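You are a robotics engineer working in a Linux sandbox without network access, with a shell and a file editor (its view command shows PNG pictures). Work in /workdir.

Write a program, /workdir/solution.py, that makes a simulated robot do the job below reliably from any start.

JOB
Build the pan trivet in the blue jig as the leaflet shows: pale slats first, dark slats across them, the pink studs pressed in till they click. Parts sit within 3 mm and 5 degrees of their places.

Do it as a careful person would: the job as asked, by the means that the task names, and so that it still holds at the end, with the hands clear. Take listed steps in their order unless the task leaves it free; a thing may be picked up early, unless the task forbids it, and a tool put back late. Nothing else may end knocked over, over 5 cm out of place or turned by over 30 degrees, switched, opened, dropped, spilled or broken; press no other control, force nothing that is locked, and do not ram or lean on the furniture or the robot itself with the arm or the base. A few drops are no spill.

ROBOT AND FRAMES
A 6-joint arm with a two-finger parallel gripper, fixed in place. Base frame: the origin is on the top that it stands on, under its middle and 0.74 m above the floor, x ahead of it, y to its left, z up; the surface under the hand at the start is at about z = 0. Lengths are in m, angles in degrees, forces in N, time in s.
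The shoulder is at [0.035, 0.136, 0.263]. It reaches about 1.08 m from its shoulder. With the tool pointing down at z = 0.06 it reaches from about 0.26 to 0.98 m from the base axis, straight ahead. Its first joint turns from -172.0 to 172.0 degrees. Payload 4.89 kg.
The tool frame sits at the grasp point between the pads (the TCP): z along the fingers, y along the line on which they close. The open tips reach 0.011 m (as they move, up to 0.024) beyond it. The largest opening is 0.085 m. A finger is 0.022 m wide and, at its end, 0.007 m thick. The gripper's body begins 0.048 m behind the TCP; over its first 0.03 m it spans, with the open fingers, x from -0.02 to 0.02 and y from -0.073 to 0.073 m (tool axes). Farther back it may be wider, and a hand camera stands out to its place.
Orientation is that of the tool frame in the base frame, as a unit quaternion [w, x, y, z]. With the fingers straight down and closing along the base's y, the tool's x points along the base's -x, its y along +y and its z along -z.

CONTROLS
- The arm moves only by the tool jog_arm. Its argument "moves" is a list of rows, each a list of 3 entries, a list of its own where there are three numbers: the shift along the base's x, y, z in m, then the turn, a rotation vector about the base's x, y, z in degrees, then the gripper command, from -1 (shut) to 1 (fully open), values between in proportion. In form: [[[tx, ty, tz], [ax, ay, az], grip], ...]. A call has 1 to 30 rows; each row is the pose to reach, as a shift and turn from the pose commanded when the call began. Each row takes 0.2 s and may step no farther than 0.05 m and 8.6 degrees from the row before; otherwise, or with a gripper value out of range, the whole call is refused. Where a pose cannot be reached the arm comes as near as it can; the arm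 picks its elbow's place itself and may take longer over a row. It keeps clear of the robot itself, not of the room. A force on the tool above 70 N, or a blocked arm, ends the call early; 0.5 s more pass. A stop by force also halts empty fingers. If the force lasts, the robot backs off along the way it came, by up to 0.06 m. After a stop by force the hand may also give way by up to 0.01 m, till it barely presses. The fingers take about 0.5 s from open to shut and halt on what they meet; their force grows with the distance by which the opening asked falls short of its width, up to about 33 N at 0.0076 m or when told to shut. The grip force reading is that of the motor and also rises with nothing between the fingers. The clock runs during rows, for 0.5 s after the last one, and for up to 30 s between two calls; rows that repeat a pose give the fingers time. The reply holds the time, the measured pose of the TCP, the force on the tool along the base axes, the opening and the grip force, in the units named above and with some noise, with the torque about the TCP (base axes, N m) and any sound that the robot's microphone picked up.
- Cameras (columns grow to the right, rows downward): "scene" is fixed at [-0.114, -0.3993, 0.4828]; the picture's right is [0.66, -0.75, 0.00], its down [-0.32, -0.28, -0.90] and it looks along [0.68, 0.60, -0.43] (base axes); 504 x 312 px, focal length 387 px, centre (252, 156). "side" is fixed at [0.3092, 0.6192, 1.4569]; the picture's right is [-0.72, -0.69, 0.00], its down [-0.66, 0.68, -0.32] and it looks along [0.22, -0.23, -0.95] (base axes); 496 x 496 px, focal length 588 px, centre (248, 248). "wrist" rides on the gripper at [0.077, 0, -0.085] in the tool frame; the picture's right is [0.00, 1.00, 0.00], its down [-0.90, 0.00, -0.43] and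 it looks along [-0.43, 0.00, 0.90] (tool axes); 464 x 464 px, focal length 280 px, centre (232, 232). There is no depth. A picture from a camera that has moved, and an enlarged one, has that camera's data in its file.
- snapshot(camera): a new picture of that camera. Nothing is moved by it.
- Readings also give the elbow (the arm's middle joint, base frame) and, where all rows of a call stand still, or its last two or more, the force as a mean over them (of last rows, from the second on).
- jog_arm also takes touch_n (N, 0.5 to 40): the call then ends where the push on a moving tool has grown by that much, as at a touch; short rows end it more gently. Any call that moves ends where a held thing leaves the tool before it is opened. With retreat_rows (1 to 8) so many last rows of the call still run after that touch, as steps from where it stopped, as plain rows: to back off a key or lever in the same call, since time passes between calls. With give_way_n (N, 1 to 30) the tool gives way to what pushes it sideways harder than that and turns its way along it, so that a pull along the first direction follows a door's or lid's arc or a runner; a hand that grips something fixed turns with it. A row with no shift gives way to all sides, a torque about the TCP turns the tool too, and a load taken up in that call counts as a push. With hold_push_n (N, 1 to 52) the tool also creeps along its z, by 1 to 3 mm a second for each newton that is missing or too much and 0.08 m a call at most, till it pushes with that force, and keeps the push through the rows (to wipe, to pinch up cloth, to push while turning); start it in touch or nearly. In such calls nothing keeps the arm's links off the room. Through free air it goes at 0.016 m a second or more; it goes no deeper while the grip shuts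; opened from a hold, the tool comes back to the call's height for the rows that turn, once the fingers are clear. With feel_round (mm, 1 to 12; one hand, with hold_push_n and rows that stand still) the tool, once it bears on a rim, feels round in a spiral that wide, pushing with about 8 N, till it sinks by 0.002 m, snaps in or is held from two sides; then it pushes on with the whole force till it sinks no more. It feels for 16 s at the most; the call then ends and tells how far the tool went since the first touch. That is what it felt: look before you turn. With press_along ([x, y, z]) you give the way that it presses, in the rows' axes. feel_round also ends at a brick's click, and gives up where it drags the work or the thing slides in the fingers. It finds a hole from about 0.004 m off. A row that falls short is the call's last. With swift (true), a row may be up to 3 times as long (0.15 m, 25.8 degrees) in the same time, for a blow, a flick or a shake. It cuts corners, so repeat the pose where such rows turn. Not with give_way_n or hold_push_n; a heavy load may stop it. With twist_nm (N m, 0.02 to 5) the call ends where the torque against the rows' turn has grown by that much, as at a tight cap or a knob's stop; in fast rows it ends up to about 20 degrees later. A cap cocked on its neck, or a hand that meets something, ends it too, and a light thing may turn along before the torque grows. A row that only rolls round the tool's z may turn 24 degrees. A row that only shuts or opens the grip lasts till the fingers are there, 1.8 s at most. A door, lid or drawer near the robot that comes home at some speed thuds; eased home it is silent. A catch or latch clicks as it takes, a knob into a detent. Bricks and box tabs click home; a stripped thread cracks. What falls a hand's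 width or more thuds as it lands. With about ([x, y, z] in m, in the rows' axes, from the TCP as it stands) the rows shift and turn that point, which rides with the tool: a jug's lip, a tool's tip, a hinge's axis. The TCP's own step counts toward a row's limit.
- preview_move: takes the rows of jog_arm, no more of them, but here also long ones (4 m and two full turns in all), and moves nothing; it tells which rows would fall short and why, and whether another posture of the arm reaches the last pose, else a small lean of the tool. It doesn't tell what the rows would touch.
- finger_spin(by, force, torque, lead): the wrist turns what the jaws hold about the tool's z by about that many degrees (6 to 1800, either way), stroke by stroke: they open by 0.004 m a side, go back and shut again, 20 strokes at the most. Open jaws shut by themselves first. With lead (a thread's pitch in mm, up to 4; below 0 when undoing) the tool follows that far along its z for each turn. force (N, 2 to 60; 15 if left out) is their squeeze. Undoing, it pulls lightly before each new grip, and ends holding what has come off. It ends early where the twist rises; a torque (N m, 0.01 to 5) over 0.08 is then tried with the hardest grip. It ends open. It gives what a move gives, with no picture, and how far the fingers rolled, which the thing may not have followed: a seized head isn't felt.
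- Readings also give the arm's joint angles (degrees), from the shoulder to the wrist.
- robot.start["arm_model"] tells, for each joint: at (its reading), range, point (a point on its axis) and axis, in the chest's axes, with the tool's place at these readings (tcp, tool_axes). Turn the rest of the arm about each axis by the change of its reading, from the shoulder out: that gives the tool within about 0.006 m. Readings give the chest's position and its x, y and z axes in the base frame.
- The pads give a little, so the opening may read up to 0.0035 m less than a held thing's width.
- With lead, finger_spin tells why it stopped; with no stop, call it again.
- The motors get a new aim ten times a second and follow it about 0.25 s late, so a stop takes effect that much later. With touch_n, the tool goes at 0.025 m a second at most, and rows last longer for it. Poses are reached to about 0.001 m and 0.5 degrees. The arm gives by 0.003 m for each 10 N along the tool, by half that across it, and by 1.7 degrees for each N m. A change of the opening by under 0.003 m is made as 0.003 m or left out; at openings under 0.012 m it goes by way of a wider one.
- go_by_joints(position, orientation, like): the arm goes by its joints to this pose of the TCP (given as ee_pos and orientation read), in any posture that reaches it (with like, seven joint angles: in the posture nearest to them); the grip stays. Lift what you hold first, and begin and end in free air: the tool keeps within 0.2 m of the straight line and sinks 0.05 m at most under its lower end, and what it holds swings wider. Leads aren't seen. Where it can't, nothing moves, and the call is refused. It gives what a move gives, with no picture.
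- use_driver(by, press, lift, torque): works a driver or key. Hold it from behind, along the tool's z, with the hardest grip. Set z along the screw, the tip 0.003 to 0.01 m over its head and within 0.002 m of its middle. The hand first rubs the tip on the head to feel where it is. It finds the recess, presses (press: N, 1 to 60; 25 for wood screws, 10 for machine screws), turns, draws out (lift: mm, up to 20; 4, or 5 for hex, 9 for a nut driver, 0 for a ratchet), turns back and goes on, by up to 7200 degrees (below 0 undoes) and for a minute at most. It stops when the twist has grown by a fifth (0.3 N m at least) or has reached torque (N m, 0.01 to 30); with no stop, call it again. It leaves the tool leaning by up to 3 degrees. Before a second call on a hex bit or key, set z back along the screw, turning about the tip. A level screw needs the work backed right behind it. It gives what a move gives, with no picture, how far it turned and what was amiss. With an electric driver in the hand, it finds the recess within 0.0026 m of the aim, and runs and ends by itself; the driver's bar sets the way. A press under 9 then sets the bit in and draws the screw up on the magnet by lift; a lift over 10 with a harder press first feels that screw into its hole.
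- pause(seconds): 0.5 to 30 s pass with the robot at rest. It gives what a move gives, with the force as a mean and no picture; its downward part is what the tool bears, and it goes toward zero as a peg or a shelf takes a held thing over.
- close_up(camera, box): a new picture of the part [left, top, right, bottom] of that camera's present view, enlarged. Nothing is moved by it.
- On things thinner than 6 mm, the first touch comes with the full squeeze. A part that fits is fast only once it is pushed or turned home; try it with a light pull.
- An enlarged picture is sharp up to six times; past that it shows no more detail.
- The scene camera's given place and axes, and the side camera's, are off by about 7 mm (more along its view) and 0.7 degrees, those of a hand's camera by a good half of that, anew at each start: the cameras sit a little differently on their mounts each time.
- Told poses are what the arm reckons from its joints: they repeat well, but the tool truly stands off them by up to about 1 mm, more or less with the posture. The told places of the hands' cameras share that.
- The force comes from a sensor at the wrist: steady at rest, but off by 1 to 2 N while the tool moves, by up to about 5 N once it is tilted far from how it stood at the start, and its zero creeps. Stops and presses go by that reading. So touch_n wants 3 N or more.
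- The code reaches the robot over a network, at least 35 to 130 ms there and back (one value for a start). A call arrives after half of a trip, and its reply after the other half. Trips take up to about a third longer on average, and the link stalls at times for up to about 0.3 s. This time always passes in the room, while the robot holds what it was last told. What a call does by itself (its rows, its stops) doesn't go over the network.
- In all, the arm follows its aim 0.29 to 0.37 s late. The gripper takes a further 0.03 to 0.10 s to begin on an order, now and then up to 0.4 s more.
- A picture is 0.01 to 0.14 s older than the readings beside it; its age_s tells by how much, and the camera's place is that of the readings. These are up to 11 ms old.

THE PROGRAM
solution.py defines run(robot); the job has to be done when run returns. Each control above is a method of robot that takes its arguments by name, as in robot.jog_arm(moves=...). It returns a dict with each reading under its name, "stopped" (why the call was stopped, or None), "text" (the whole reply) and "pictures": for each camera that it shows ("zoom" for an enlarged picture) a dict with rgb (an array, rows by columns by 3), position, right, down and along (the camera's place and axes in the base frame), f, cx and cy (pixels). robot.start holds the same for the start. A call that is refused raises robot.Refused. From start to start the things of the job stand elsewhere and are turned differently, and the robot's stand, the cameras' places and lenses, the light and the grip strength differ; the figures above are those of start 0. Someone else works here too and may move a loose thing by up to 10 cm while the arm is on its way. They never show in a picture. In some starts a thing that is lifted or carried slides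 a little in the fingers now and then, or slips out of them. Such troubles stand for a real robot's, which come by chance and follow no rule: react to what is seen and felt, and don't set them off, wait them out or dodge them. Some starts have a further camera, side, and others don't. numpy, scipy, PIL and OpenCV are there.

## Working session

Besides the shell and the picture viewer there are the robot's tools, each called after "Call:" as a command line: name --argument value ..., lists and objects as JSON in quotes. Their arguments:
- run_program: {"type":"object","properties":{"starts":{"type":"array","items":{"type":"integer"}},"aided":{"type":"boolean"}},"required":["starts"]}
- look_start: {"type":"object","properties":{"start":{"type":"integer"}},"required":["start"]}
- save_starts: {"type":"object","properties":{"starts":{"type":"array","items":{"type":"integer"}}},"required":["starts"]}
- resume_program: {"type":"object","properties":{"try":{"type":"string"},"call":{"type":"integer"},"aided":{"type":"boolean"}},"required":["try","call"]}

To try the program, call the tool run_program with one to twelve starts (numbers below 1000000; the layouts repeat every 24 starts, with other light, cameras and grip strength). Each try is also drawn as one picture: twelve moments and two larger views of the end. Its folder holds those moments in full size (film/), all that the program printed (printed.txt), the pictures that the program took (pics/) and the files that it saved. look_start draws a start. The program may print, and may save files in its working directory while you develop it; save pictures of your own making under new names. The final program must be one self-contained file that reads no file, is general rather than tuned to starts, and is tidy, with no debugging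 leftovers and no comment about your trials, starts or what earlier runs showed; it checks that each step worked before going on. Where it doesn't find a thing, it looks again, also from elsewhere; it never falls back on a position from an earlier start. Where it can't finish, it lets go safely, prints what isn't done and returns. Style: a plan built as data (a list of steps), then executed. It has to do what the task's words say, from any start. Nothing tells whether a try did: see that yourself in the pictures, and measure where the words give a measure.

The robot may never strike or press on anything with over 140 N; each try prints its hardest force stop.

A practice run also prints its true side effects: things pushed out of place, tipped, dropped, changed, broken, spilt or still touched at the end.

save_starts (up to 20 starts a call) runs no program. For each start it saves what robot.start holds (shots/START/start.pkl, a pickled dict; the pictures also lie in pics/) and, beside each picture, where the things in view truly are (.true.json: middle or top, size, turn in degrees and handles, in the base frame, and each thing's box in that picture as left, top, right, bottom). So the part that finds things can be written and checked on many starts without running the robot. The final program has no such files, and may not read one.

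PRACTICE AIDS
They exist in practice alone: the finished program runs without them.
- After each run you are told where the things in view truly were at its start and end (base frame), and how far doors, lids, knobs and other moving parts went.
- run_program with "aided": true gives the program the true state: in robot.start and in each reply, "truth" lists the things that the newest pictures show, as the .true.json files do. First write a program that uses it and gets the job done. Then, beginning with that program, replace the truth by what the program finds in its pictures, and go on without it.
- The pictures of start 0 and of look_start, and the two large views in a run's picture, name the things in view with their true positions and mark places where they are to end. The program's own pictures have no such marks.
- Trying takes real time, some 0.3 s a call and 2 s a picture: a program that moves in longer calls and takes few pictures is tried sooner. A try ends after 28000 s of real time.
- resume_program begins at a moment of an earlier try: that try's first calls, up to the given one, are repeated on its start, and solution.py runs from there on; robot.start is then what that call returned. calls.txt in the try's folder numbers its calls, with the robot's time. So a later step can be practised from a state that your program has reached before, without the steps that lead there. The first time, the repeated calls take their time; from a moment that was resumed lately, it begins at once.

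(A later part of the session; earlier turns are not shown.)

Call:
run_program --starts '[2024,2025,2026,2027,2028,2029,2030,2031,2032,2033,2034,2035]'

```text
start 2024: the program ran to its end; ended at 859 s after 436 calls; force stops 0; side effects: none; picture: runs/057_start2024/film.png
truly, at the start (base frame, m): long pale slat middle [0.45, -0.351, 0.011], turned -6.0 degrees; short pale slat middle [0.288, -0.291, 0.011], turned 6.0 degrees; long pale slat middle [0.326, -0.233, 0.011], turned 4.0 degrees; long pale slat middle [0.339, -0.176, 0.011], turned 11.0 degrees; short pale slat middle [0.397, -0.102, 0.011], turned 8.0 degrees; short dark slat middle [0.389, -0.654, 0.011], turned 37.0 degrees; long dark slat middle [0.319, -0.729, 0.011], turned -1.0 degrees; long dark slat middle [0.351, -0.778, 0.011], turned 3.0 degrees; short dark slat middle [0.366, -0.841, 0.011], turned 1.0 degrees; long dark slat middle [0.285, -0.906, 0.011], turned 13.0 degrees; silicone stud middle [0.0, -0.247, 0.008], turned 100.0 degrees; silicone stud middle [0.185, -0.24, 0.013], turned -90.0 degrees; silicone stud middle [0.288, -0.368, 0.008], turned -74.0 degrees; silicone stud middle [0.225, -0.634, 0.008], turned -21.0 degrees; silicone stud middle [0.185, -0.76, 0.013], turned -90.0 degrees; silicone stud middle [0.071, -0.865, 0.008], turned 41.0 degrees
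truly, at the end (base frame, m): long pale slat middle [0.285, -0.5, 0.023], turned -90.0 degrees; short pale slat middle [0.365, -0.5, 0.023], turned 90.0 degrees; long pale slat middle [0.325, -0.5, 0.023], turned 90.0 degrees; long pale slat middle [0.245, -0.5, 0.023], turned -90.0 degrees; short pale slat middle [0.205, -0.5, 0.023], turned -90.0 degrees; short dark slat middle [0.285, -0.42, 0.023], turned 0.0 degrees; long dark slat middle [0.285, -0.46, 0.023], turned 0.0 degrees; long dark slat middle [0.285, -0.5, 0.023], turned 0.0 degrees; short dark slat middle [0.285, -0.58, 0.023], turned 0.0 degrees; long dark slat middle [0.285, -0.54, 0.023], turned 0.0 degrees; silicone stud middle [0.225, -0.46, 0.035], turned 8.0 degrees; silicone stud middle [0.345, -0.46, 0.035], turned -36.0 degrees; silicone stud middle [0.345, -0.5, 0.035], turned -169.0 degrees; silicone stud middle [0.345, -0.54, 0.035], turned 61.0 degrees; silicone stud middle [0.225, -0.501, 0.035], turned -126.0 degrees; silicone stud middle [0.225, -0.541, 0.035], turned -34.0 degrees
lay the long pale slat at (0, -40): the part is not where it was
the trivet is built

start 2025: the program ran to its end; ended at 709 s after 380 calls; force stops 0; side effects: none; picture: runs/057_start2025/film.png
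truly, at the start (base frame, m): long pale slat middle [0.688, 0.24, 0.011], turned -41.0 degrees; short pale slat middle [0.786, 0.237, 0.011], turned -35.0 degrees; long pale slat middle [0.792, 0.304, 0.011], turned -49.0 degrees; long pale slat middle [0.832, 0.337, 0.011], turned -45.0 degrees; short pale slat middle [0.903, 0.365, 0.011], turned -22.0 degrees; short dark slat middle [0.433, 0.055, 0.011], turned -41.0 degrees; long dark slat middle [0.434, -0.043, 0.011], turned -47.0 degrees; long dark slat middle [0.397, -0.07, 0.011], turned -43.0 degrees; short dark slat middle [0.34, -0.097, 0.011], turned -40.0 degrees; long dark slat middle [0.335, -0.171, 0.011], turned -52.0 degrees; silicone stud middle [0.536, 0.497, 0.008], turned -92.0 degrees; silicone stud middle [0.668, 0.407, 0.013], turned -135.0 degrees; silicone stud middle [0.403, 0.238, 0.008], turned 120.0 degrees; silicone stud middle [0.463, 0.271, 0.008], turned -58.0 degrees; silicone stud middle [0.224, 0.099, 0.008], turned -5.0 degrees; silicone stud middle [0.325, -0.279, 0.008], turned 137.0 degrees
truly, at the end (base frame, m): long pale slat middle [0.556, 0.152, 0.023], turned -135.0 degrees; short pale slat middle [0.612, 0.096, 0.023], turned -135.0 degrees; long pale slat middle [0.584, 0.124, 0.023], turned -135.0 degrees; long pale slat middle [0.527, 0.181, 0.023], turned -135.0 degrees; short pale slat middle [0.499, 0.209, 0.023], turned -135.0 degrees; short dark slat middle [0.612, 0.209, 0.023], turned -45.0 degrees; long dark slat middle [0.584, 0.181, 0.023], turned -45.0 degrees; long dark slat middle [0.556, 0.152, 0.023], turned -45.0 degrees; short dark slat middle [0.499, 0.096, 0.023], turned -45.0 degrees; long dark slat middle [0.527, 0.124, 0.023], turned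 -45.0 degrees; silicone stud middle [0.484, 0.167, 0.035], turned -48.0 degrees; silicone stud middle [0.626, 0.138, 0.035], turned -161.0 degrees; silicone stud middle [0.569, 0.082, 0.035], turned 174.0 degrees; silicone stud middle [0.599, 0.11, 0.035], turned -163.0 degrees; silicone stud middle [0.514, 0.195, 0.035], turned -29.0 degrees; silicone stud middle [0.541, 0.223, 0.035], turned 153.0 degrees
lay the long dark slat at (40, 0): the part slipped out of the fingers
the trivet is built

start 2026: the program ran to its end; ended at 850 s after 399 calls; force stops 0; side effects: none; picture: runs/057_start2026/film.png
truly, at the start (base frame, m): long pale slat middle [0.726, 0.22, 0.011], turned -52.0 degrees; short pale slat middle [0.728, 0.289, 0.011], turned -46.0 degrees; long pale slat middle [0.79, 0.301, 0.011], turned -48.0 degrees; long pale slat middle [0.87, 0.286, 0.011], turned -49.0 degrees; short pale slat middle [0.853, 0.439, 0.011], turned -27.0 degrees; short dark slat middle [0.514, -0.05, 0.011], turned -49.0 degrees; long dark slat middle [0.416, -0.049, 0.011], turned -44.0 degrees; long dark slat middle [0.396, -0.078, 0.011], turned -45.0 degrees; short dark slat middle [0.349, -0.124, 0.011], turned -19.0 degrees; long dark slat middle [0.321, -0.191, 0.011], turned 134.0 degrees; silicone stud middle [0.772, 0.513, 0.008], turned -71.0 degrees; silicone stud middle [0.532, 0.403, 0.008], turned -78.0 degrees; silicone stud middle [0.607, 0.288, 0.008], turned 15.0 degrees; silicone stud middle [0.576, 0.006, 0.008], turned 39.0 degrees; silicone stud middle [0.434, 0.036, 0.008], turned -12.0 degrees; silicone stud middle [0.346, -0.287, 0.008], turned -6.0 degrees
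truly, at the end (base frame, m): long pale slat middle [0.556, 0.152, 0.023], turned -135.0 degrees; short pale slat middle [0.612, 0.096, 0.023], turned -135.0 degrees; long pale slat middle [0.584, 0.124, 0.023], turned -135.0 degrees; long pale slat middle [0.527, 0.18, 0.023], turned -135.0 degrees; short pale slat middle [0.499, 0.209, 0.023], turned -135.0 degrees; short dark slat middle [0.612, 0.209, 0.023], turned -45.0 degrees; long dark slat middle [0.583, 0.18, 0.023], turned -45.0 degrees; long dark slat middle [0.555, 0.152, 0.023], turned -45.0 degrees; short dark slat middle [0.499, 0.095, 0.023], turned -45.0 degrees; long dark slat middle [0.527, 0.124, 0.023], turned 135.0 degrees; silicone stud middle [0.484, 0.166, 0.035], turned -3.0 degrees; silicone stud middle [0.513, 0.195, 0.035], turned -40.0 degrees; silicone stud middle [0.626, 0.138, 0.035], turned -76.0 degrees; silicone stud middle [0.597, 0.11, 0.035], turned 123.0 degrees; silicone stud middle [0.569, 0.082, 0.035], turned -39.0 degrees; silicone stud middle [0.541, 0.223, 0.035], turned 155.0 degrees
the trivet is built

start 2027: the program ran to its end; ended at 773 s after 395 calls; force stops 0; side effects: none; picture: runs/057_start2027/film.png
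truly, at the start (base frame, m): long pale slat middle [0.309, -0.353, 0.011], turned 1.0 degrees; short pale slat middle [0.333, -0.265, 0.011], turned 6.0 degrees; long pale slat middle [0.384, -0.219, 0.011], turned 2.0 degrees; long pale slat middle [0.348, -0.165, 0.011], turned -4.0 degrees; short pale slat middle [0.348, -0.105, 0.011], turned 0.0 degrees; short dark slat middle [0.24, -0.662, 0.011], turned -2.0 degrees; long dark slat middle [0.372, -0.741, 0.011], turned 2.0 degrees; long dark slat middle [0.332, -0.79, 0.011], turned -1.0 degrees; short dark slat middle [0.304, -0.828, 0.011], turned -4.0 degrees; long dark slat middle [0.276, -0.925, 0.011], turned 20.0 degrees; silicone stud middle [0.202, -0.159, 0.008], turned -74.0 degrees; silicone stud middle [0.212, -0.235, 0.008], turned -132.0 degrees; silicone stud middle [0.401, -0.42, 0.008], turned 46.0 degrees; silicone stud middle [0.386, -0.658, 0.008], turned 5.0 degrees; silicone stud middle [0.185, -0.76, 0.013], turned -90.0 degrees; silicone stud middle [0.125, -0.796, 0.008], turned -137.0 degrees
truly, at the end (base frame, m): long pale slat middle [0.285, -0.5, 0.023], turned -90.0 degrees; short pale slat middle [0.365, -0.5, 0.023], turned 90.0 degrees; long pale slat middle [0.325, -0.5, 0.023], turned -90.0 degrees; long pale slat middle [0.245, -0.5, 0.023], turned -90.0 degrees; short pale slat middle [0.205, -0.5, 0.023], turned -90.0 degrees; short dark slat middle [0.285, -0.42, 0.023], turned 0.0 degrees; long dark slat middle [0.286, -0.461, 0.023], turned 0.0 degrees; long dark slat middle [0.285, -0.5, 0.023], turned 0.0 degrees; short dark slat middle [0.285, -0.58, 0.023], turned 0.0 degrees; long dark slat middle [0.285, -0.54, 0.023], turned 0.0 degrees; silicone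 stud middle [0.226, -0.461, 0.035], turned 71.0 degrees; silicone stud middle [0.346, -0.46, 0.035], turned 117.0 degrees; silicone stud middle [0.345, -0.5, 0.035], turned 86.0 degrees; silicone stud middle [0.345, -0.54, 0.035], turned 70.0 degrees; silicone stud middle [0.225, -0.501, 0.035], turned -125.0 degrees; silicone stud middle [0.225, -0.541, 0.035], turned 16.0 degrees
the trivet is built

start 2028: the program ran to its end; ended at 804 s after 405 calls; force stops 0; side effects: none; picture: runs/057_start2028/film.png
truly, at the start (base frame, m): long pale slat middle [0.51, -0.043, 0.011], turned 45.0 degrees; short pale slat middle [0.494, 0.009, 0.011], turned 58.0 degrees; long pale slat middle [0.441, 0.036, 0.011], turned 49.0 degrees; long pale slat middle [0.406, 0.071, 0.011], turned -138.0 degrees; short pale slat middle [0.306, 0.093, 0.011], turned 26.0 degrees; short dark slat middle [0.693, -0.31, 0.011], turned 42.0 degrees; long dark slat middle [0.8, -0.295, 0.011], turned 42.0 degrees; long dark slat middle [0.816, -0.359, 0.011], turned 45.0 degrees; short dark slat middle [0.85, -0.38, 0.011], turned 39.0 degrees; long dark slat middle [0.875, -0.439, 0.011], turned 45.0 degrees; silicone stud middle [0.336, -0.074, 0.013], turned -45.0 degrees; silicone stud middle [0.518, -0.319, 0.008], turned -143.0 degrees; silicone stud middle [0.403, -0.061, 0.008], turned 145.0 degrees; silicone stud middle [0.604, -0.545, 0.008], turned -7.0 degrees; silicone stud middle [0.843, -0.54, 0.008], turned -64.0 degrees; leaflet middle [0.822, 0.036, 0.133], turned -48.0 degrees
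truly, at the end (base frame, m): long pale slat middle [0.59, -0.188, 0.023], turned -45.0 degrees; short pale slat middle [0.647, -0.131, 0.023], turned 135.0 degrees; long pale slat middle [0.619, -0.16, 0.023], turned -45.0 degrees; long pale slat middle [0.562, -0.216, 0.023], turned 135.0 degrees; short pale slat middle [0.534, -0.244, 0.023], turned -45.0 degrees; short dark slat middle [0.534, -0.131, 0.023], turned 45.0 degrees; long dark slat middle [0.562, -0.16, 0.023], turned 45.0 degrees; long dark slat middle [0.59, -0.187, 0.023], turned 45.0 degrees; short dark slat middle [0.647, -0.244, 0.023], turned 45.0 degrees; long dark slat middle [0.618, -0.217, 0.023], turned 45.0 degrees; silicone stud middle [0.52, -0.202, 0.035], turned -170.0 degrees; silicone stud middle [0.604, -0.117, 0.035], turned 10.0 degrees; silicone stud middle [0.633, -0.145, 0.035], turned -101.0 degrees; silicone stud middle [0.661, -0.174, 0.035], turned -139.0 degrees; silicone stud middle [0.548, -0.23, 0.035], turned 45.0 degrees; silicone stud middle [0.576, -0.259, 0.035], turned -132.0 degrees
lay the long pale slat at (0, 0): the part slipped out of the fingers
the trivet is built

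start 2029: the program ran to its end; ended at 786 s after 418 calls; force stops 0; side effects: none; picture: runs/057_start2029/film.png
truly, at the start (base frame, m): long pale slat middle [0.424, -0.201, 0.011], turned 42.0 degrees; short pale slat middle [0.48, -0.049, 0.011], turned 50.0 degrees; long pale slat middle [0.408, -0.051, 0.011], turned 45.0 degrees; long pale slat middle [0.418, 0.014, 0.011], turned 42.0 degrees; short pale slat middle [0.225, -0.054, 0.011], turned 25.0 degrees; short dark slat middle [0.73, -0.33, 0.011], turned 56.0 degrees; long dark slat middle [0.752, -0.395, 0.011], turned 41.0 degrees; long dark slat middle [0.791, -0.446, 0.011], turned 50.0 degrees; short dark slat middle [0.785, -0.514, 0.011], turned 49.0 degrees; long dark slat middle [0.818, -0.566, 0.011], turned 57.0 degrees; silicone stud middle [0.408, 0.096, 0.008], turned 54.0 degrees; silicone stud middle [0.301, -0.18, 0.013], turned -45.0 degrees; silicone stud middle [0.504, -0.403, 0.008], turned 114.0 degrees; silicone stud middle [0.599, -0.434, 0.008], turned 173.0 degrees; silicone stud middle [0.668, -0.548, 0.013], turned -45.0 degrees; silicone stud middle [0.893, -0.442, 0.008], turned 107.0 degrees
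truly, at the end (base frame, m): long pale slat middle [0.556, -0.294, 0.023], turned -45.0 degrees; short pale slat middle [0.612, -0.237, 0.023], turned 135.0 degrees; long pale slat middle [0.584, -0.265, 0.023], turned -45.0 degrees; long pale slat middle [0.527, -0.322, 0.023], turned -45.0 degrees; short pale slat middle [0.499, -0.35, 0.023], turned -45.0 degrees; short dark slat middle [0.499, -0.236, 0.023], turned 45.0 degrees; long dark slat middle [0.527, -0.265, 0.023], turned 45.0 degrees; long dark slat middle [0.555, -0.294, 0.023], turned 45.0 degrees; short dark slat middle [0.612, -0.35, 0.023], turned 45.0 degrees; long dark slat middle [0.584, -0.322, 0.023], turned 45.0 degrees; silicone stud middle [0.485, -0.307, 0.035], turned 11.0 degrees; silicone stud middle [0.57, -0.223, 0.035], turned 7.0 degrees; silicone stud middle [0.598, -0.251, 0.035], turned -124.0 degrees; silicone stud middle [0.627, -0.279, 0.035], turned 95.0 degrees; silicone stud middle [0.513, -0.336, 0.035], turned -45.0 degrees; silicone stud middle [0.542, -0.364, 0.035], turned 15.0 degrees
the trivet is built

start 2030: the program ran to its end; ended at 712 s after 368 calls; force stops 0; side effects: none; picture: runs/057_start2030/film.png
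truly, at the start (base frame, m): long pale slat middle [0.322, -0.328, 0.011], turned -6.0 degrees; short pale slat middle [0.306, -0.256, 0.011], turned -1.0 degrees; long pale slat middle [0.418, -0.214, 0.011], turned -1.0 degrees; long pale slat middle [0.326, -0.178, 0.011], turned 0.0 degrees; short pale slat middle [0.227, -0.109, 0.011], turned -23.0 degrees; short dark slat middle [0.303, -0.657, 0.011], turned -1.0 degrees; long dark slat middle [0.35, -0.724, 0.011], turned 2.0 degrees; long dark slat middle [0.329, -0.769, 0.011], turned 5.0 degrees; short dark slat middle [0.31, -0.819, 0.011], turned -8.0 degrees; long dark slat middle [0.342, -0.877, 0.011], turned -8.0 degrees; silicone stud middle [0.471, -0.138, 0.008], turned 96.0 degrees; silicone stud middle [0.185, -0.24, 0.013], turned -90.0 degrees; silicone stud middle [0.154, -0.619, 0.008], turned 74.0 degrees; silicone stud middle [0.13, -0.358, 0.008], turned 154.0 degrees; silicone stud middle [0.185, -0.76, 0.013], turned -90.0 degrees; silicone stud middle [0.347, -0.946, 0.008], turned 53.0 degrees
truly, at the end (base frame, m): long pale slat middle [0.285, -0.5, 0.023], turned -90.0 degrees; short pale slat middle [0.365, -0.5, 0.023], turned -90.0 degrees; long pale slat middle [0.325, -0.5, 0.023], turned 90.0 degrees; long pale slat middle [0.245, -0.5, 0.023], turned -90.0 degrees; short pale slat middle [0.205, -0.5, 0.023], turned -90.0 degrees; short dark slat middle [0.285, -0.42, 0.023], turned 0.0 degrees; long dark slat middle [0.285, -0.46, 0.023], turned 0.0 degrees; long dark slat middle [0.285, -0.5, 0.023], turned 0.0 degrees; short dark slat middle [0.285, -0.58, 0.023], turned 0.0 degrees; long dark slat middle [0.284, -0.54, 0.023], turned 0.0 degrees; silicone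 stud middle [0.225, -0.46, 0.035], turned 24.0 degrees; silicone stud middle [0.345, -0.46, 0.035], turned -28.0 degrees; silicone stud middle [0.345, -0.499, 0.035], turned -179.0 degrees; silicone stud middle [0.225, -0.5, 0.035], turned 75.0 degrees; silicone stud middle [0.344, -0.539, 0.035], turned -99.0 degrees; silicone stud middle [0.224, -0.54, 0.035], turned 13.0 degrees
the trivet is built

start 2031: the program ran to its end; ended at 771 s after 397 calls; force stops 0; side effects: none; picture: runs/057_start2031/film.png
truly, at the start (base frame, m): long pale slat middle [0.468, -0.029, 0.011], turned 42.0 degrees; short pale slat middle [0.426, -0.006, 0.011], turned 39.0 degrees; long pale slat middle [0.393, 0.08, 0.011], turned 49.0 degrees; long pale slat middle [0.388, 0.155, 0.011], turned 47.0 degrees; short pale slat middle [0.297, 0.12, 0.011], turned 45.0 degrees; short dark slat middle [0.735, -0.232, 0.011], turned -123.0 degrees; long dark slat middle [0.751, -0.285, 0.011], turned 45.0 degrees; long dark slat middle [0.842, -0.255, 0.011], turned 42.0 degrees; short dark slat middle [0.818, -0.351, 0.011], turned 46.0 degrees; long dark slat middle [0.761, -0.471, 0.011], turned 46.0 degrees; silicone stud middle [0.198, 0.101, 0.008], turned -80.0 degrees; silicone stud middle [0.301, -0.039, 0.013], turned -45.0 degrees; silicone stud middle [0.473, -0.236, 0.008], turned 117.0 degrees; silicone stud middle [0.581, 0.001, 0.008], turned 66.0 degrees; silicone stud middle [0.665, -0.322, 0.008], turned -129.0 degrees; silicone stud middle [0.886, -0.396, 0.008], turned -157.0 degrees
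truly, at the end (base frame, m): long pale slat middle [0.555, -0.152, 0.023], turned -45.0 degrees; short pale slat middle [0.611, -0.096, 0.023], turned -45.0 degrees; long pale slat middle [0.583, -0.124, 0.023], turned 135.0 degrees; long pale slat middle [0.526, -0.181, 0.023], turned 135.0 degrees; short pale slat middle [0.498, -0.209, 0.023], turned -45.0 degrees; short dark slat middle [0.498, -0.096, 0.023], turned -135.0 degrees; long dark slat middle [0.526, -0.124, 0.023], turned 45.0 degrees; long dark slat middle [0.555, -0.152, 0.023], turned 45.0 degrees; short dark slat middle [0.612, -0.208, 0.023], turned 45.0 degrees; long dark slat middle [0.584, -0.18, 0.023], turned 45.0 degrees; silicone stud middle [0.483, -0.167, 0.035], turned -123.0 degrees; silicone stud middle [0.568, -0.082, 0.035], turned 4.0 degrees; silicone stud middle [0.626, -0.138, 0.035], turned -146.0 degrees; silicone stud middle [0.598, -0.11, 0.035], turned 86.0 degrees; silicone stud middle [0.513, -0.194, 0.035], turned -138.0 degrees; silicone stud middle [0.541, -0.223, 0.035], turned -142.0 degrees
the trivet is built

start 2032: the program ran to its end; ended at 789 s after 403 calls; force stops 0; side effects: none; picture: runs/057_start2032/film.png
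truly, at the start (base frame, m): long pale slat middle [0.51, -0.111, 0.011], turned 43.0 degrees; short pale slat middle [0.46, -0.051, 0.011], turned 56.0 degrees; long pale slat middle [0.414, -0.026, 0.011], turned 46.0 degrees; long pale slat middle [0.382, 0.009, 0.011], turned 41.0 degrees; short pale slat middle [0.336, 0.049, 0.011], turned 47.0 degrees; short dark slat middle [0.776, -0.296, 0.011], turned 40.0 degrees; long dark slat middle [0.793, -0.375, 0.011], turned 53.0 degrees; long dark slat middle [0.82, -0.417, 0.011], turned 45.0 degrees; short dark slat middle [0.825, -0.497, 0.011], turned 39.0 degrees; long dark slat middle [0.834, -0.587, 0.011], turned 55.0 degrees; silicone stud middle [0.3, 0.13, 0.008], turned 177.0 degrees; silicone stud middle [0.336, -0.145, 0.013], turned -45.0 degrees; silicone stud middle [0.63, -0.512, 0.008], turned 56.0 degrees; silicone stud middle [0.651, -0.108, 0.008], turned -152.0 degrees; silicone stud middle [0.703, -0.513, 0.013], turned -45.0 degrees; silicone stud middle [0.76, -0.584, 0.008], turned -18.0 degrees
truly, at the end (base frame, m): long pale slat middle [0.59, -0.258, 0.023], turned -44.0 degrees; short pale slat middle [0.647, -0.202, 0.023], turned 136.0 degrees; long pale slat middle [0.619, -0.23, 0.023], turned 136.0 degrees; long pale slat middle [0.562, -0.287, 0.023], turned -44.0 degrees; short pale slat middle [0.534, -0.315, 0.023], turned -45.0 degrees; short dark slat middle [0.533, -0.202, 0.023], turned 45.0 degrees; long dark slat middle [0.562, -0.231, 0.023], turned 45.0 degrees; long dark slat middle [0.59, -0.258, 0.023], turned 45.0 degrees; short dark slat middle [0.647, -0.314, 0.023], turned 45.0 degrees; long dark slat middle [0.619, -0.286, 0.023], turned 45.0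 degrees; silicone stud middle [0.519, -0.273, 0.035], turned -141.0 degrees; silicone stud middle [0.605, -0.188, 0.035], turned 11.0 degrees; silicone stud middle [0.548, -0.301, 0.035], turned 48.0 degrees; silicone stud middle [0.633, -0.216, 0.035], turned -171.0 degrees; silicone stud middle [0.661, -0.244, 0.035], turned -66.0 degrees; silicone stud middle [0.576, -0.329, 0.035], turned 37.0 degrees
lay the short dark slat at (80, 0): the part is not where it was
the trivet is built

start 2033: the program ran to its end; ended at 727 s after 363 calls; force stops 0; side effects: none; picture: runs/057_start2033/film.png
truly, at the start (base frame, m): long pale slat middle [0.471, -0.077, 0.011], turned 35.0 degrees; short pale slat middle [0.418, -0.026, 0.011], turned 41.0 degrees; long pale slat middle [0.395, 0.017, 0.011], turned 49.0 degrees; long pale slat middle [0.361, 0.042, 0.011], turned 45.0 degrees; short pale slat middle [0.318, 0.087, 0.011], turned 30.0 degrees; short dark slat middle [0.654, -0.347, 0.011], turned 37.0 degrees; long dark slat middle [0.742, -0.341, 0.011], turned 45.0 degrees; long dark slat middle [0.811, -0.36, 0.011], turned 53.0 degrees; short dark slat middle [0.792, -0.446, 0.011], turned 45.0 degrees; long dark slat middle [0.852, -0.545, 0.011], turned -8.0 degrees; silicone stud middle [0.175, -0.214, 0.008], turned 71.0 degrees; silicone stud middle [0.279, -0.174, 0.008], turned 118.0 degrees; silicone stud middle [0.528, -0.418, 0.008], turned -33.0 degrees; silicone stud middle [0.747, -0.273, 0.008], turned -39.0 degrees; silicone stud middle [0.668, -0.477, 0.013], turned -45.0 degrees; silicone stud middle [0.691, -0.543, 0.007], turned -166.0 degrees
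truly, at the end (base frame, m): long pale slat middle [0.555, -0.223, 0.023], turned -45.0 degrees; short pale slat middle [0.612, -0.166, 0.023], turned -45.0 degrees; long pale slat middle [0.584, -0.194, 0.023], turned -45.0 degrees; long pale slat middle [0.527, -0.251, 0.023], turned -45.0 degrees; short pale slat middle [0.498, -0.279, 0.023], turned -45.0 degrees; short dark slat middle [0.499, -0.166, 0.023], turned 45.0 degrees; long dark slat middle [0.527, -0.194, 0.023], turned 45.0 degrees; long dark slat middle [0.555, -0.223, 0.023], turned 45.0 degrees; short dark slat middle [0.611, -0.28, 0.023], turned 45.0 degrees; long dark slat middle [0.583, -0.251, 0.023], turned 45.0 degrees; silicone stud middle [0.485, -0.236, 0.035], turned 46.0 degrees; silicone stud middle [0.513, -0.265, 0.035], turned -138.0 degrees; silicone stud middle [0.57, -0.151, 0.035], turned -132.0 degrees; silicone stud middle [0.598, -0.181, 0.035], turned -138.0 degrees; silicone stud middle [0.626, -0.209, 0.035], turned -57.0 degrees; silicone stud middle [0.541, -0.294, 0.035], turned 169.0 degrees
the trivet is built

start 2034: the program ran to its end; ended at 715 s after 381 calls; force stops 0; side effects: none; picture: runs/057_start2034/film.png
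truly, at the start (base frame, m): long pale slat middle [0.498, -0.034, 0.011], turned 43.0 degrees; short pale slat middle [0.443, -0.017, 0.011], turned 54.0 degrees; long pale slat middle [0.419, 0.038, 0.011], turned 42.0 degrees; long pale slat middle [0.399, 0.097, 0.011], turned 45.0 degrees; short pale slat middle [0.318, 0.122, 0.011], turned 64.0 degrees; short dark slat middle [0.69, -0.312, 0.011], turned 46.0 degrees; long dark slat middle [0.789, -0.331, 0.011], turned 44.0 degrees; long dark slat middle [0.839, -0.329, 0.011], turned 45.0 degrees; short dark slat middle [0.915, -0.356, 0.011], turned 42.0 degrees; long dark slat middle [0.877, -0.486, 0.011], turned 37.0 degrees; silicone stud middle [0.27, -0.248, 0.008], turned 149.0 degrees; silicone stud middle [0.336, -0.074, 0.013], turned -45.0 degrees; silicone stud middle [0.65, -0.034, 0.008], turned 178.0 degrees; silicone stud middle [0.523, -0.397, 0.008], turned -24.0 degrees; silicone stud middle [0.703, -0.442, 0.013], turned -45.0 degrees; silicone stud middle [0.71, -0.524, 0.008], turned 111.0 degrees
truly, at the end (base frame, m): long pale slat middle [0.591, -0.188, 0.023], turned -45.0 degrees; short pale slat middle [0.647, -0.131, 0.023], turned 135.0 degrees; long pale slat middle [0.619, -0.159, 0.023], turned -45.0 degrees; long pale slat middle [0.562, -0.216, 0.023], turned -45.0 degrees; short pale slat middle [0.534, -0.244, 0.023], turned -45.0 degrees; short dark slat middle [0.534, -0.131, 0.023], turned 45.0 degrees; long dark slat middle [0.563, -0.159, 0.023], turned 45.0 degrees; long dark slat middle [0.591, -0.188, 0.023], turned 45.0 degrees; short dark slat middle [0.647, -0.244, 0.023], turned 45.0 degrees; long dark slat middle [0.619, -0.216, 0.023], turned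 45.0 degrees; silicone stud middle [0.521, -0.202, 0.035], turned -136.0 degrees; silicone stud middle [0.605, -0.117, 0.035], turned -1.0 degrees; silicone stud middle [0.633, -0.145, 0.035], turned -169.0 degrees; silicone stud middle [0.549, -0.23, 0.035], turned 49.0 degrees; silicone stud middle [0.661, -0.174, 0.035], turned -43.0 degrees; silicone stud middle [0.577, -0.259, 0.035], turned 34.0 degrees
the trivet is built

start 2035: the program ran to its end; ended at 814 s after 392 calls; force stops 0; side effects: none; picture: runs/057_start2035/film.png
truly, at the start (base frame, m): long pale slat middle [0.528, -0.077, 0.011], turned 46.0 degrees; short pale slat middle [0.469, -0.061, 0.011], turned 56.0 degrees; long pale slat middle [0.455, 0.012, 0.011], turned 43.0 degrees; long pale slat middle [0.484, 0.12, 0.011], turned 45.0 degrees; short pale slat middle [0.432, 0.145, 0.011], turned 34.0 degrees; short dark slat middle [0.769, -0.327, 0.011], turned -120.0 degrees; long dark slat middle [0.854, -0.333, 0.011], turned 47.0 degrees; long dark slat middle [0.856, -0.382, 0.011], turned 45.0 degrees; short dark slat middle [0.867, -0.445, 0.011], turned 48.0 degrees; long dark slat middle [0.88, -0.568, 0.011], turned 74.0 degrees; silicone stud middle [0.378, 0.19, 0.008], turned 22.0 degrees; silicone stud middle [0.582, 0.033, 0.008], turned -66.0 degrees; silicone stud middle [0.506, -0.301, 0.008], turned 115.0 degrees; silicone stud middle [0.477, -0.322, 0.008], turned -137.0 degrees; silicone stud middle [0.589, -0.461, 0.008], turned -46.0 degrees; silicone stud middle [0.938, -0.429, 0.008], turned -43.0 degrees
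truly, at the end (base frame, m): long pale slat middle [0.626, -0.222, 0.023], turned -45.0 degrees; short pale slat middle [0.682, -0.166, 0.023], turned 135.0 degrees; long pale slat middle [0.654, -0.194, 0.023], turned -45.0 degrees; long pale slat middle [0.597, -0.251, 0.023], turned -45.0 degrees; short pale slat middle [0.569, -0.279, 0.023], turned -45.0 degrees; short dark slat middle [0.569, -0.166, 0.023], turned -135.0 degrees; long dark slat middle [0.598, -0.193, 0.023], turned 45.0 degrees; long dark slat middle [0.626, -0.223, 0.023], turned 45.0 degrees; short dark slat middle [0.682, -0.279, 0.023], turned 45.0 degrees; long dark slat middle [0.654, -0.251, 0.023], turned -135.0 degrees; silicone stud middle [0.555, -0.236, 0.035], turned -99.0 degrees; silicone stud middle [0.64, -0.151, 0.035], turned -140.0 degrees; silicone stud middle [0.668, -0.18, 0.035], turned -145.0 degrees; silicone stud middle [0.697, -0.209, 0.035], turned -135.0 degrees; silicone stud middle [0.583, -0.265, 0.035], turned -133.0 degrees; silicone stud middle [0.612, -0.293, 0.035], turned -140.0 degrees
the trivet is built
```

```bash
cd /workdir; ls runs/057_start2032 | head; for d in runs/057_*; do echo "$d: $(tr '\n' '|' < $d/printed.txt)"; done; cmp solution.py dev/final_v3.py && echo same
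python3 - <<'E'
import numpy as np
# true end positions (mm) as printed: 5 pale, 5 dark, 6 studs; angle of the jig's long slats
R={
2024:(-90,"285,-500 365,-500 325,-500 245,-500 205,-500 285,-420 285,-460 285,-500 285,-580 285,-540 225,-460 345,-460 345,-500 345,-540 225,-501 225,-541"),
2025:(-135,"556,152 612,96 584,124 527,181 499,209 612,209 584,181 556,152 499,96 527,124 484,167 626,138 569,82 599,110 514,195 541,223"),
2026:(-135,"556,152 612,96 584,124 527,180 499,209 612,209 583,180 555,152 499,95 527,124 484,166 513,195 626,138 597,110 569,82 541,223"),
2027:(-90,"285,-500 365,-500 325,-500 245,-500 205,-500 285,-420 286,-461 285,-500 285,-580 285,-540 226,-461 346,-460 345,-500 345,-540 225,-501 225,-541"),
2028:(-45,"590,-188 647,-131 619,-160 562,-216 534,-244 534,-131 562,-160 590,-187 647,-244 618,-217 520,-202 604,-117 633,-145 661,-174 548,-230 576,-259"),
2029:(-45,"556,-294 612,-237 584,-265 527,-322 499,-350 499,-236 527,-265 555,-294 612,-350 584,-322 485,-307 570,-223 598,-251 627,-279 513,-336 542,-364"),
2030:(-90,"285,-500 365,-500 325,-500 245,-500 205,-500 285,-420 285,-460 285,-500 285,-580 284,-540 225,-460 345,-460 345,-499 225,-500 344,-539 224,-540"),
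2031:(-45,"555,-152 611,-96 583,-124 526,-181 498,-209 498,-96 526,-124 555,-152 612,-208 584,-180 483,-167 568,-82 626,-138 598,-110 513,-194 541,-223"),
2032:(-45,"590,-258 647,-202 619,-230 562,-287 534,-315 533,-202 562,-231 590,-258 647,-314 619,-286 519,-273 605,-188 548,-301 633,-216 661,-244 576,-329"),
2033:(-45,"555,-223 612,-166 584,-194 527,-251 498,-279 499,-166 527,-194 555,-223 611,-280 583,-251 485,-236 513,-265 570,-151 598,-181 626,-209 541,-294"),
2034:(-45,"591,-188 647,-131 619,-159 562,-216 534,-244 534,-131 563,-159 591,-188 647,-244 619,-216 521,-202 605,-117 633,-145 549,-230 661,-174 577,-259"),
2035:(-45,"626,-222 682,-166 654,-194 597,-251 569,-279 569,-166 598,-193 626,-223 682,-279 654,-251 555,-236 640,-151 668,-180 697,-209 583,-265 612,-293")}
seats=[[(0,0)],[(0,80),(0,-80)],[(0,40),(0,-40)],[(0,40),(0,-40)],[(0,80),(0,-80)],[(80,0),(-80,0)],[(0,0),(40,0),(-40,0)],[(0,0),(40,0),(-40,0)],[(80,0),(-80,0)],[(0,0),(40,0),(-40,0)]]+[[(x,y) for x in(0,40,-40) for y in(60,-60)]]*6
for s,(a,t) in R.items():
    P=np.array([list(map(float,p.split(','))) for p in t.split()]); c,n=np.cos(np.radians(a)),np.sin(np.radians(a))
    Q=(P-P[:5].mean(0))@np.array([[c,-n],[n,c]])
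    near=[min(S,key=lambda p:np.hypot(*(q-p))) for q,S in zip(Q,seats)]
    print(s,'worst offset %.1f mm'%max(np.hypot(*(q-p)) for q,p in zip(Q,near)),'distinct seats',len(set(near[:5])),len(set(near[5:10])),len(set(near[10:])))
E
```

```text
calls.txt
film
film.png
pics
printed.txt
solution.py
runs/057_start2024: lay the long pale slat at (0, -40): the part is not where it was|the trivet is built|
runs/057_start2025: lay the long dark slat at (40, 0): the part slipped out of the fingers|the trivet is built|
runs/057_start2026: the trivet is built|
runs/057_start2027: the trivet is built|
runs/057_start2028: lay the long pale slat at (0, 0): the part slipped out of the fingers|the trivet is built|
runs/057_start2029: the trivet is built|
runs/057_start2030: the trivet is built|
runs/057_start2031: the trivet is built|
runs/057_start2032: lay the short dark slat at (80, 0): the part is not where it was|the trivet is built|
runs/057_start2033: the trivet is built|
runs/057_start2034: the trivet is built|
runs/057_start2035: the trivet is built|
same
2024 worst offset 1.0 mm distinct seats 5 5 6
2025 worst offset 1.0 mm distinct seats 5 5 6
2026 worst offset 1.1 mm distinct seats 5 5 6
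2027 worst offset 1.4 mm distinct seats 5 5 6
2028 worst offset 1.1 mm distinct seats 5 5 6
2029 worst offset 1.0 mm distinct seats 5 5 6
2030 worst offset 1.4 mm distinct seats 5 5 6
2031 worst offset 1.3 mm distinct seats 5 5 6
2032 worst offset 1.0 mm distinct seats 5 5 6
2033 worst offset 1.1 mm distinct seats 5 5 6
2034 worst offset 1.1 mm distinct seats 5 5 6
2035 worst offset 1.3 mm distinct seats 5 5 6
```

View /workdir/runs/057_start2032/film.png

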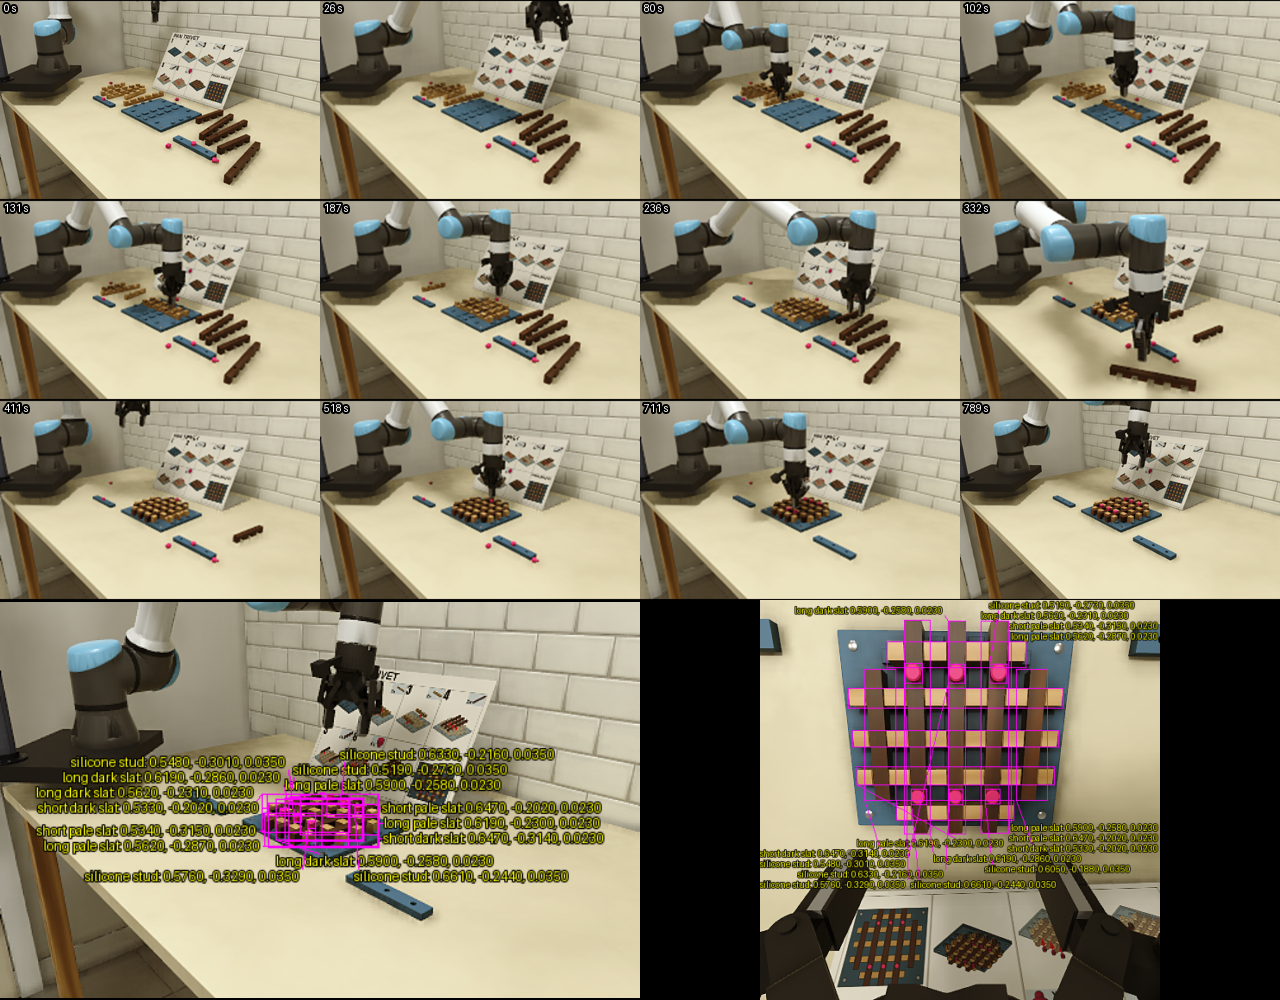

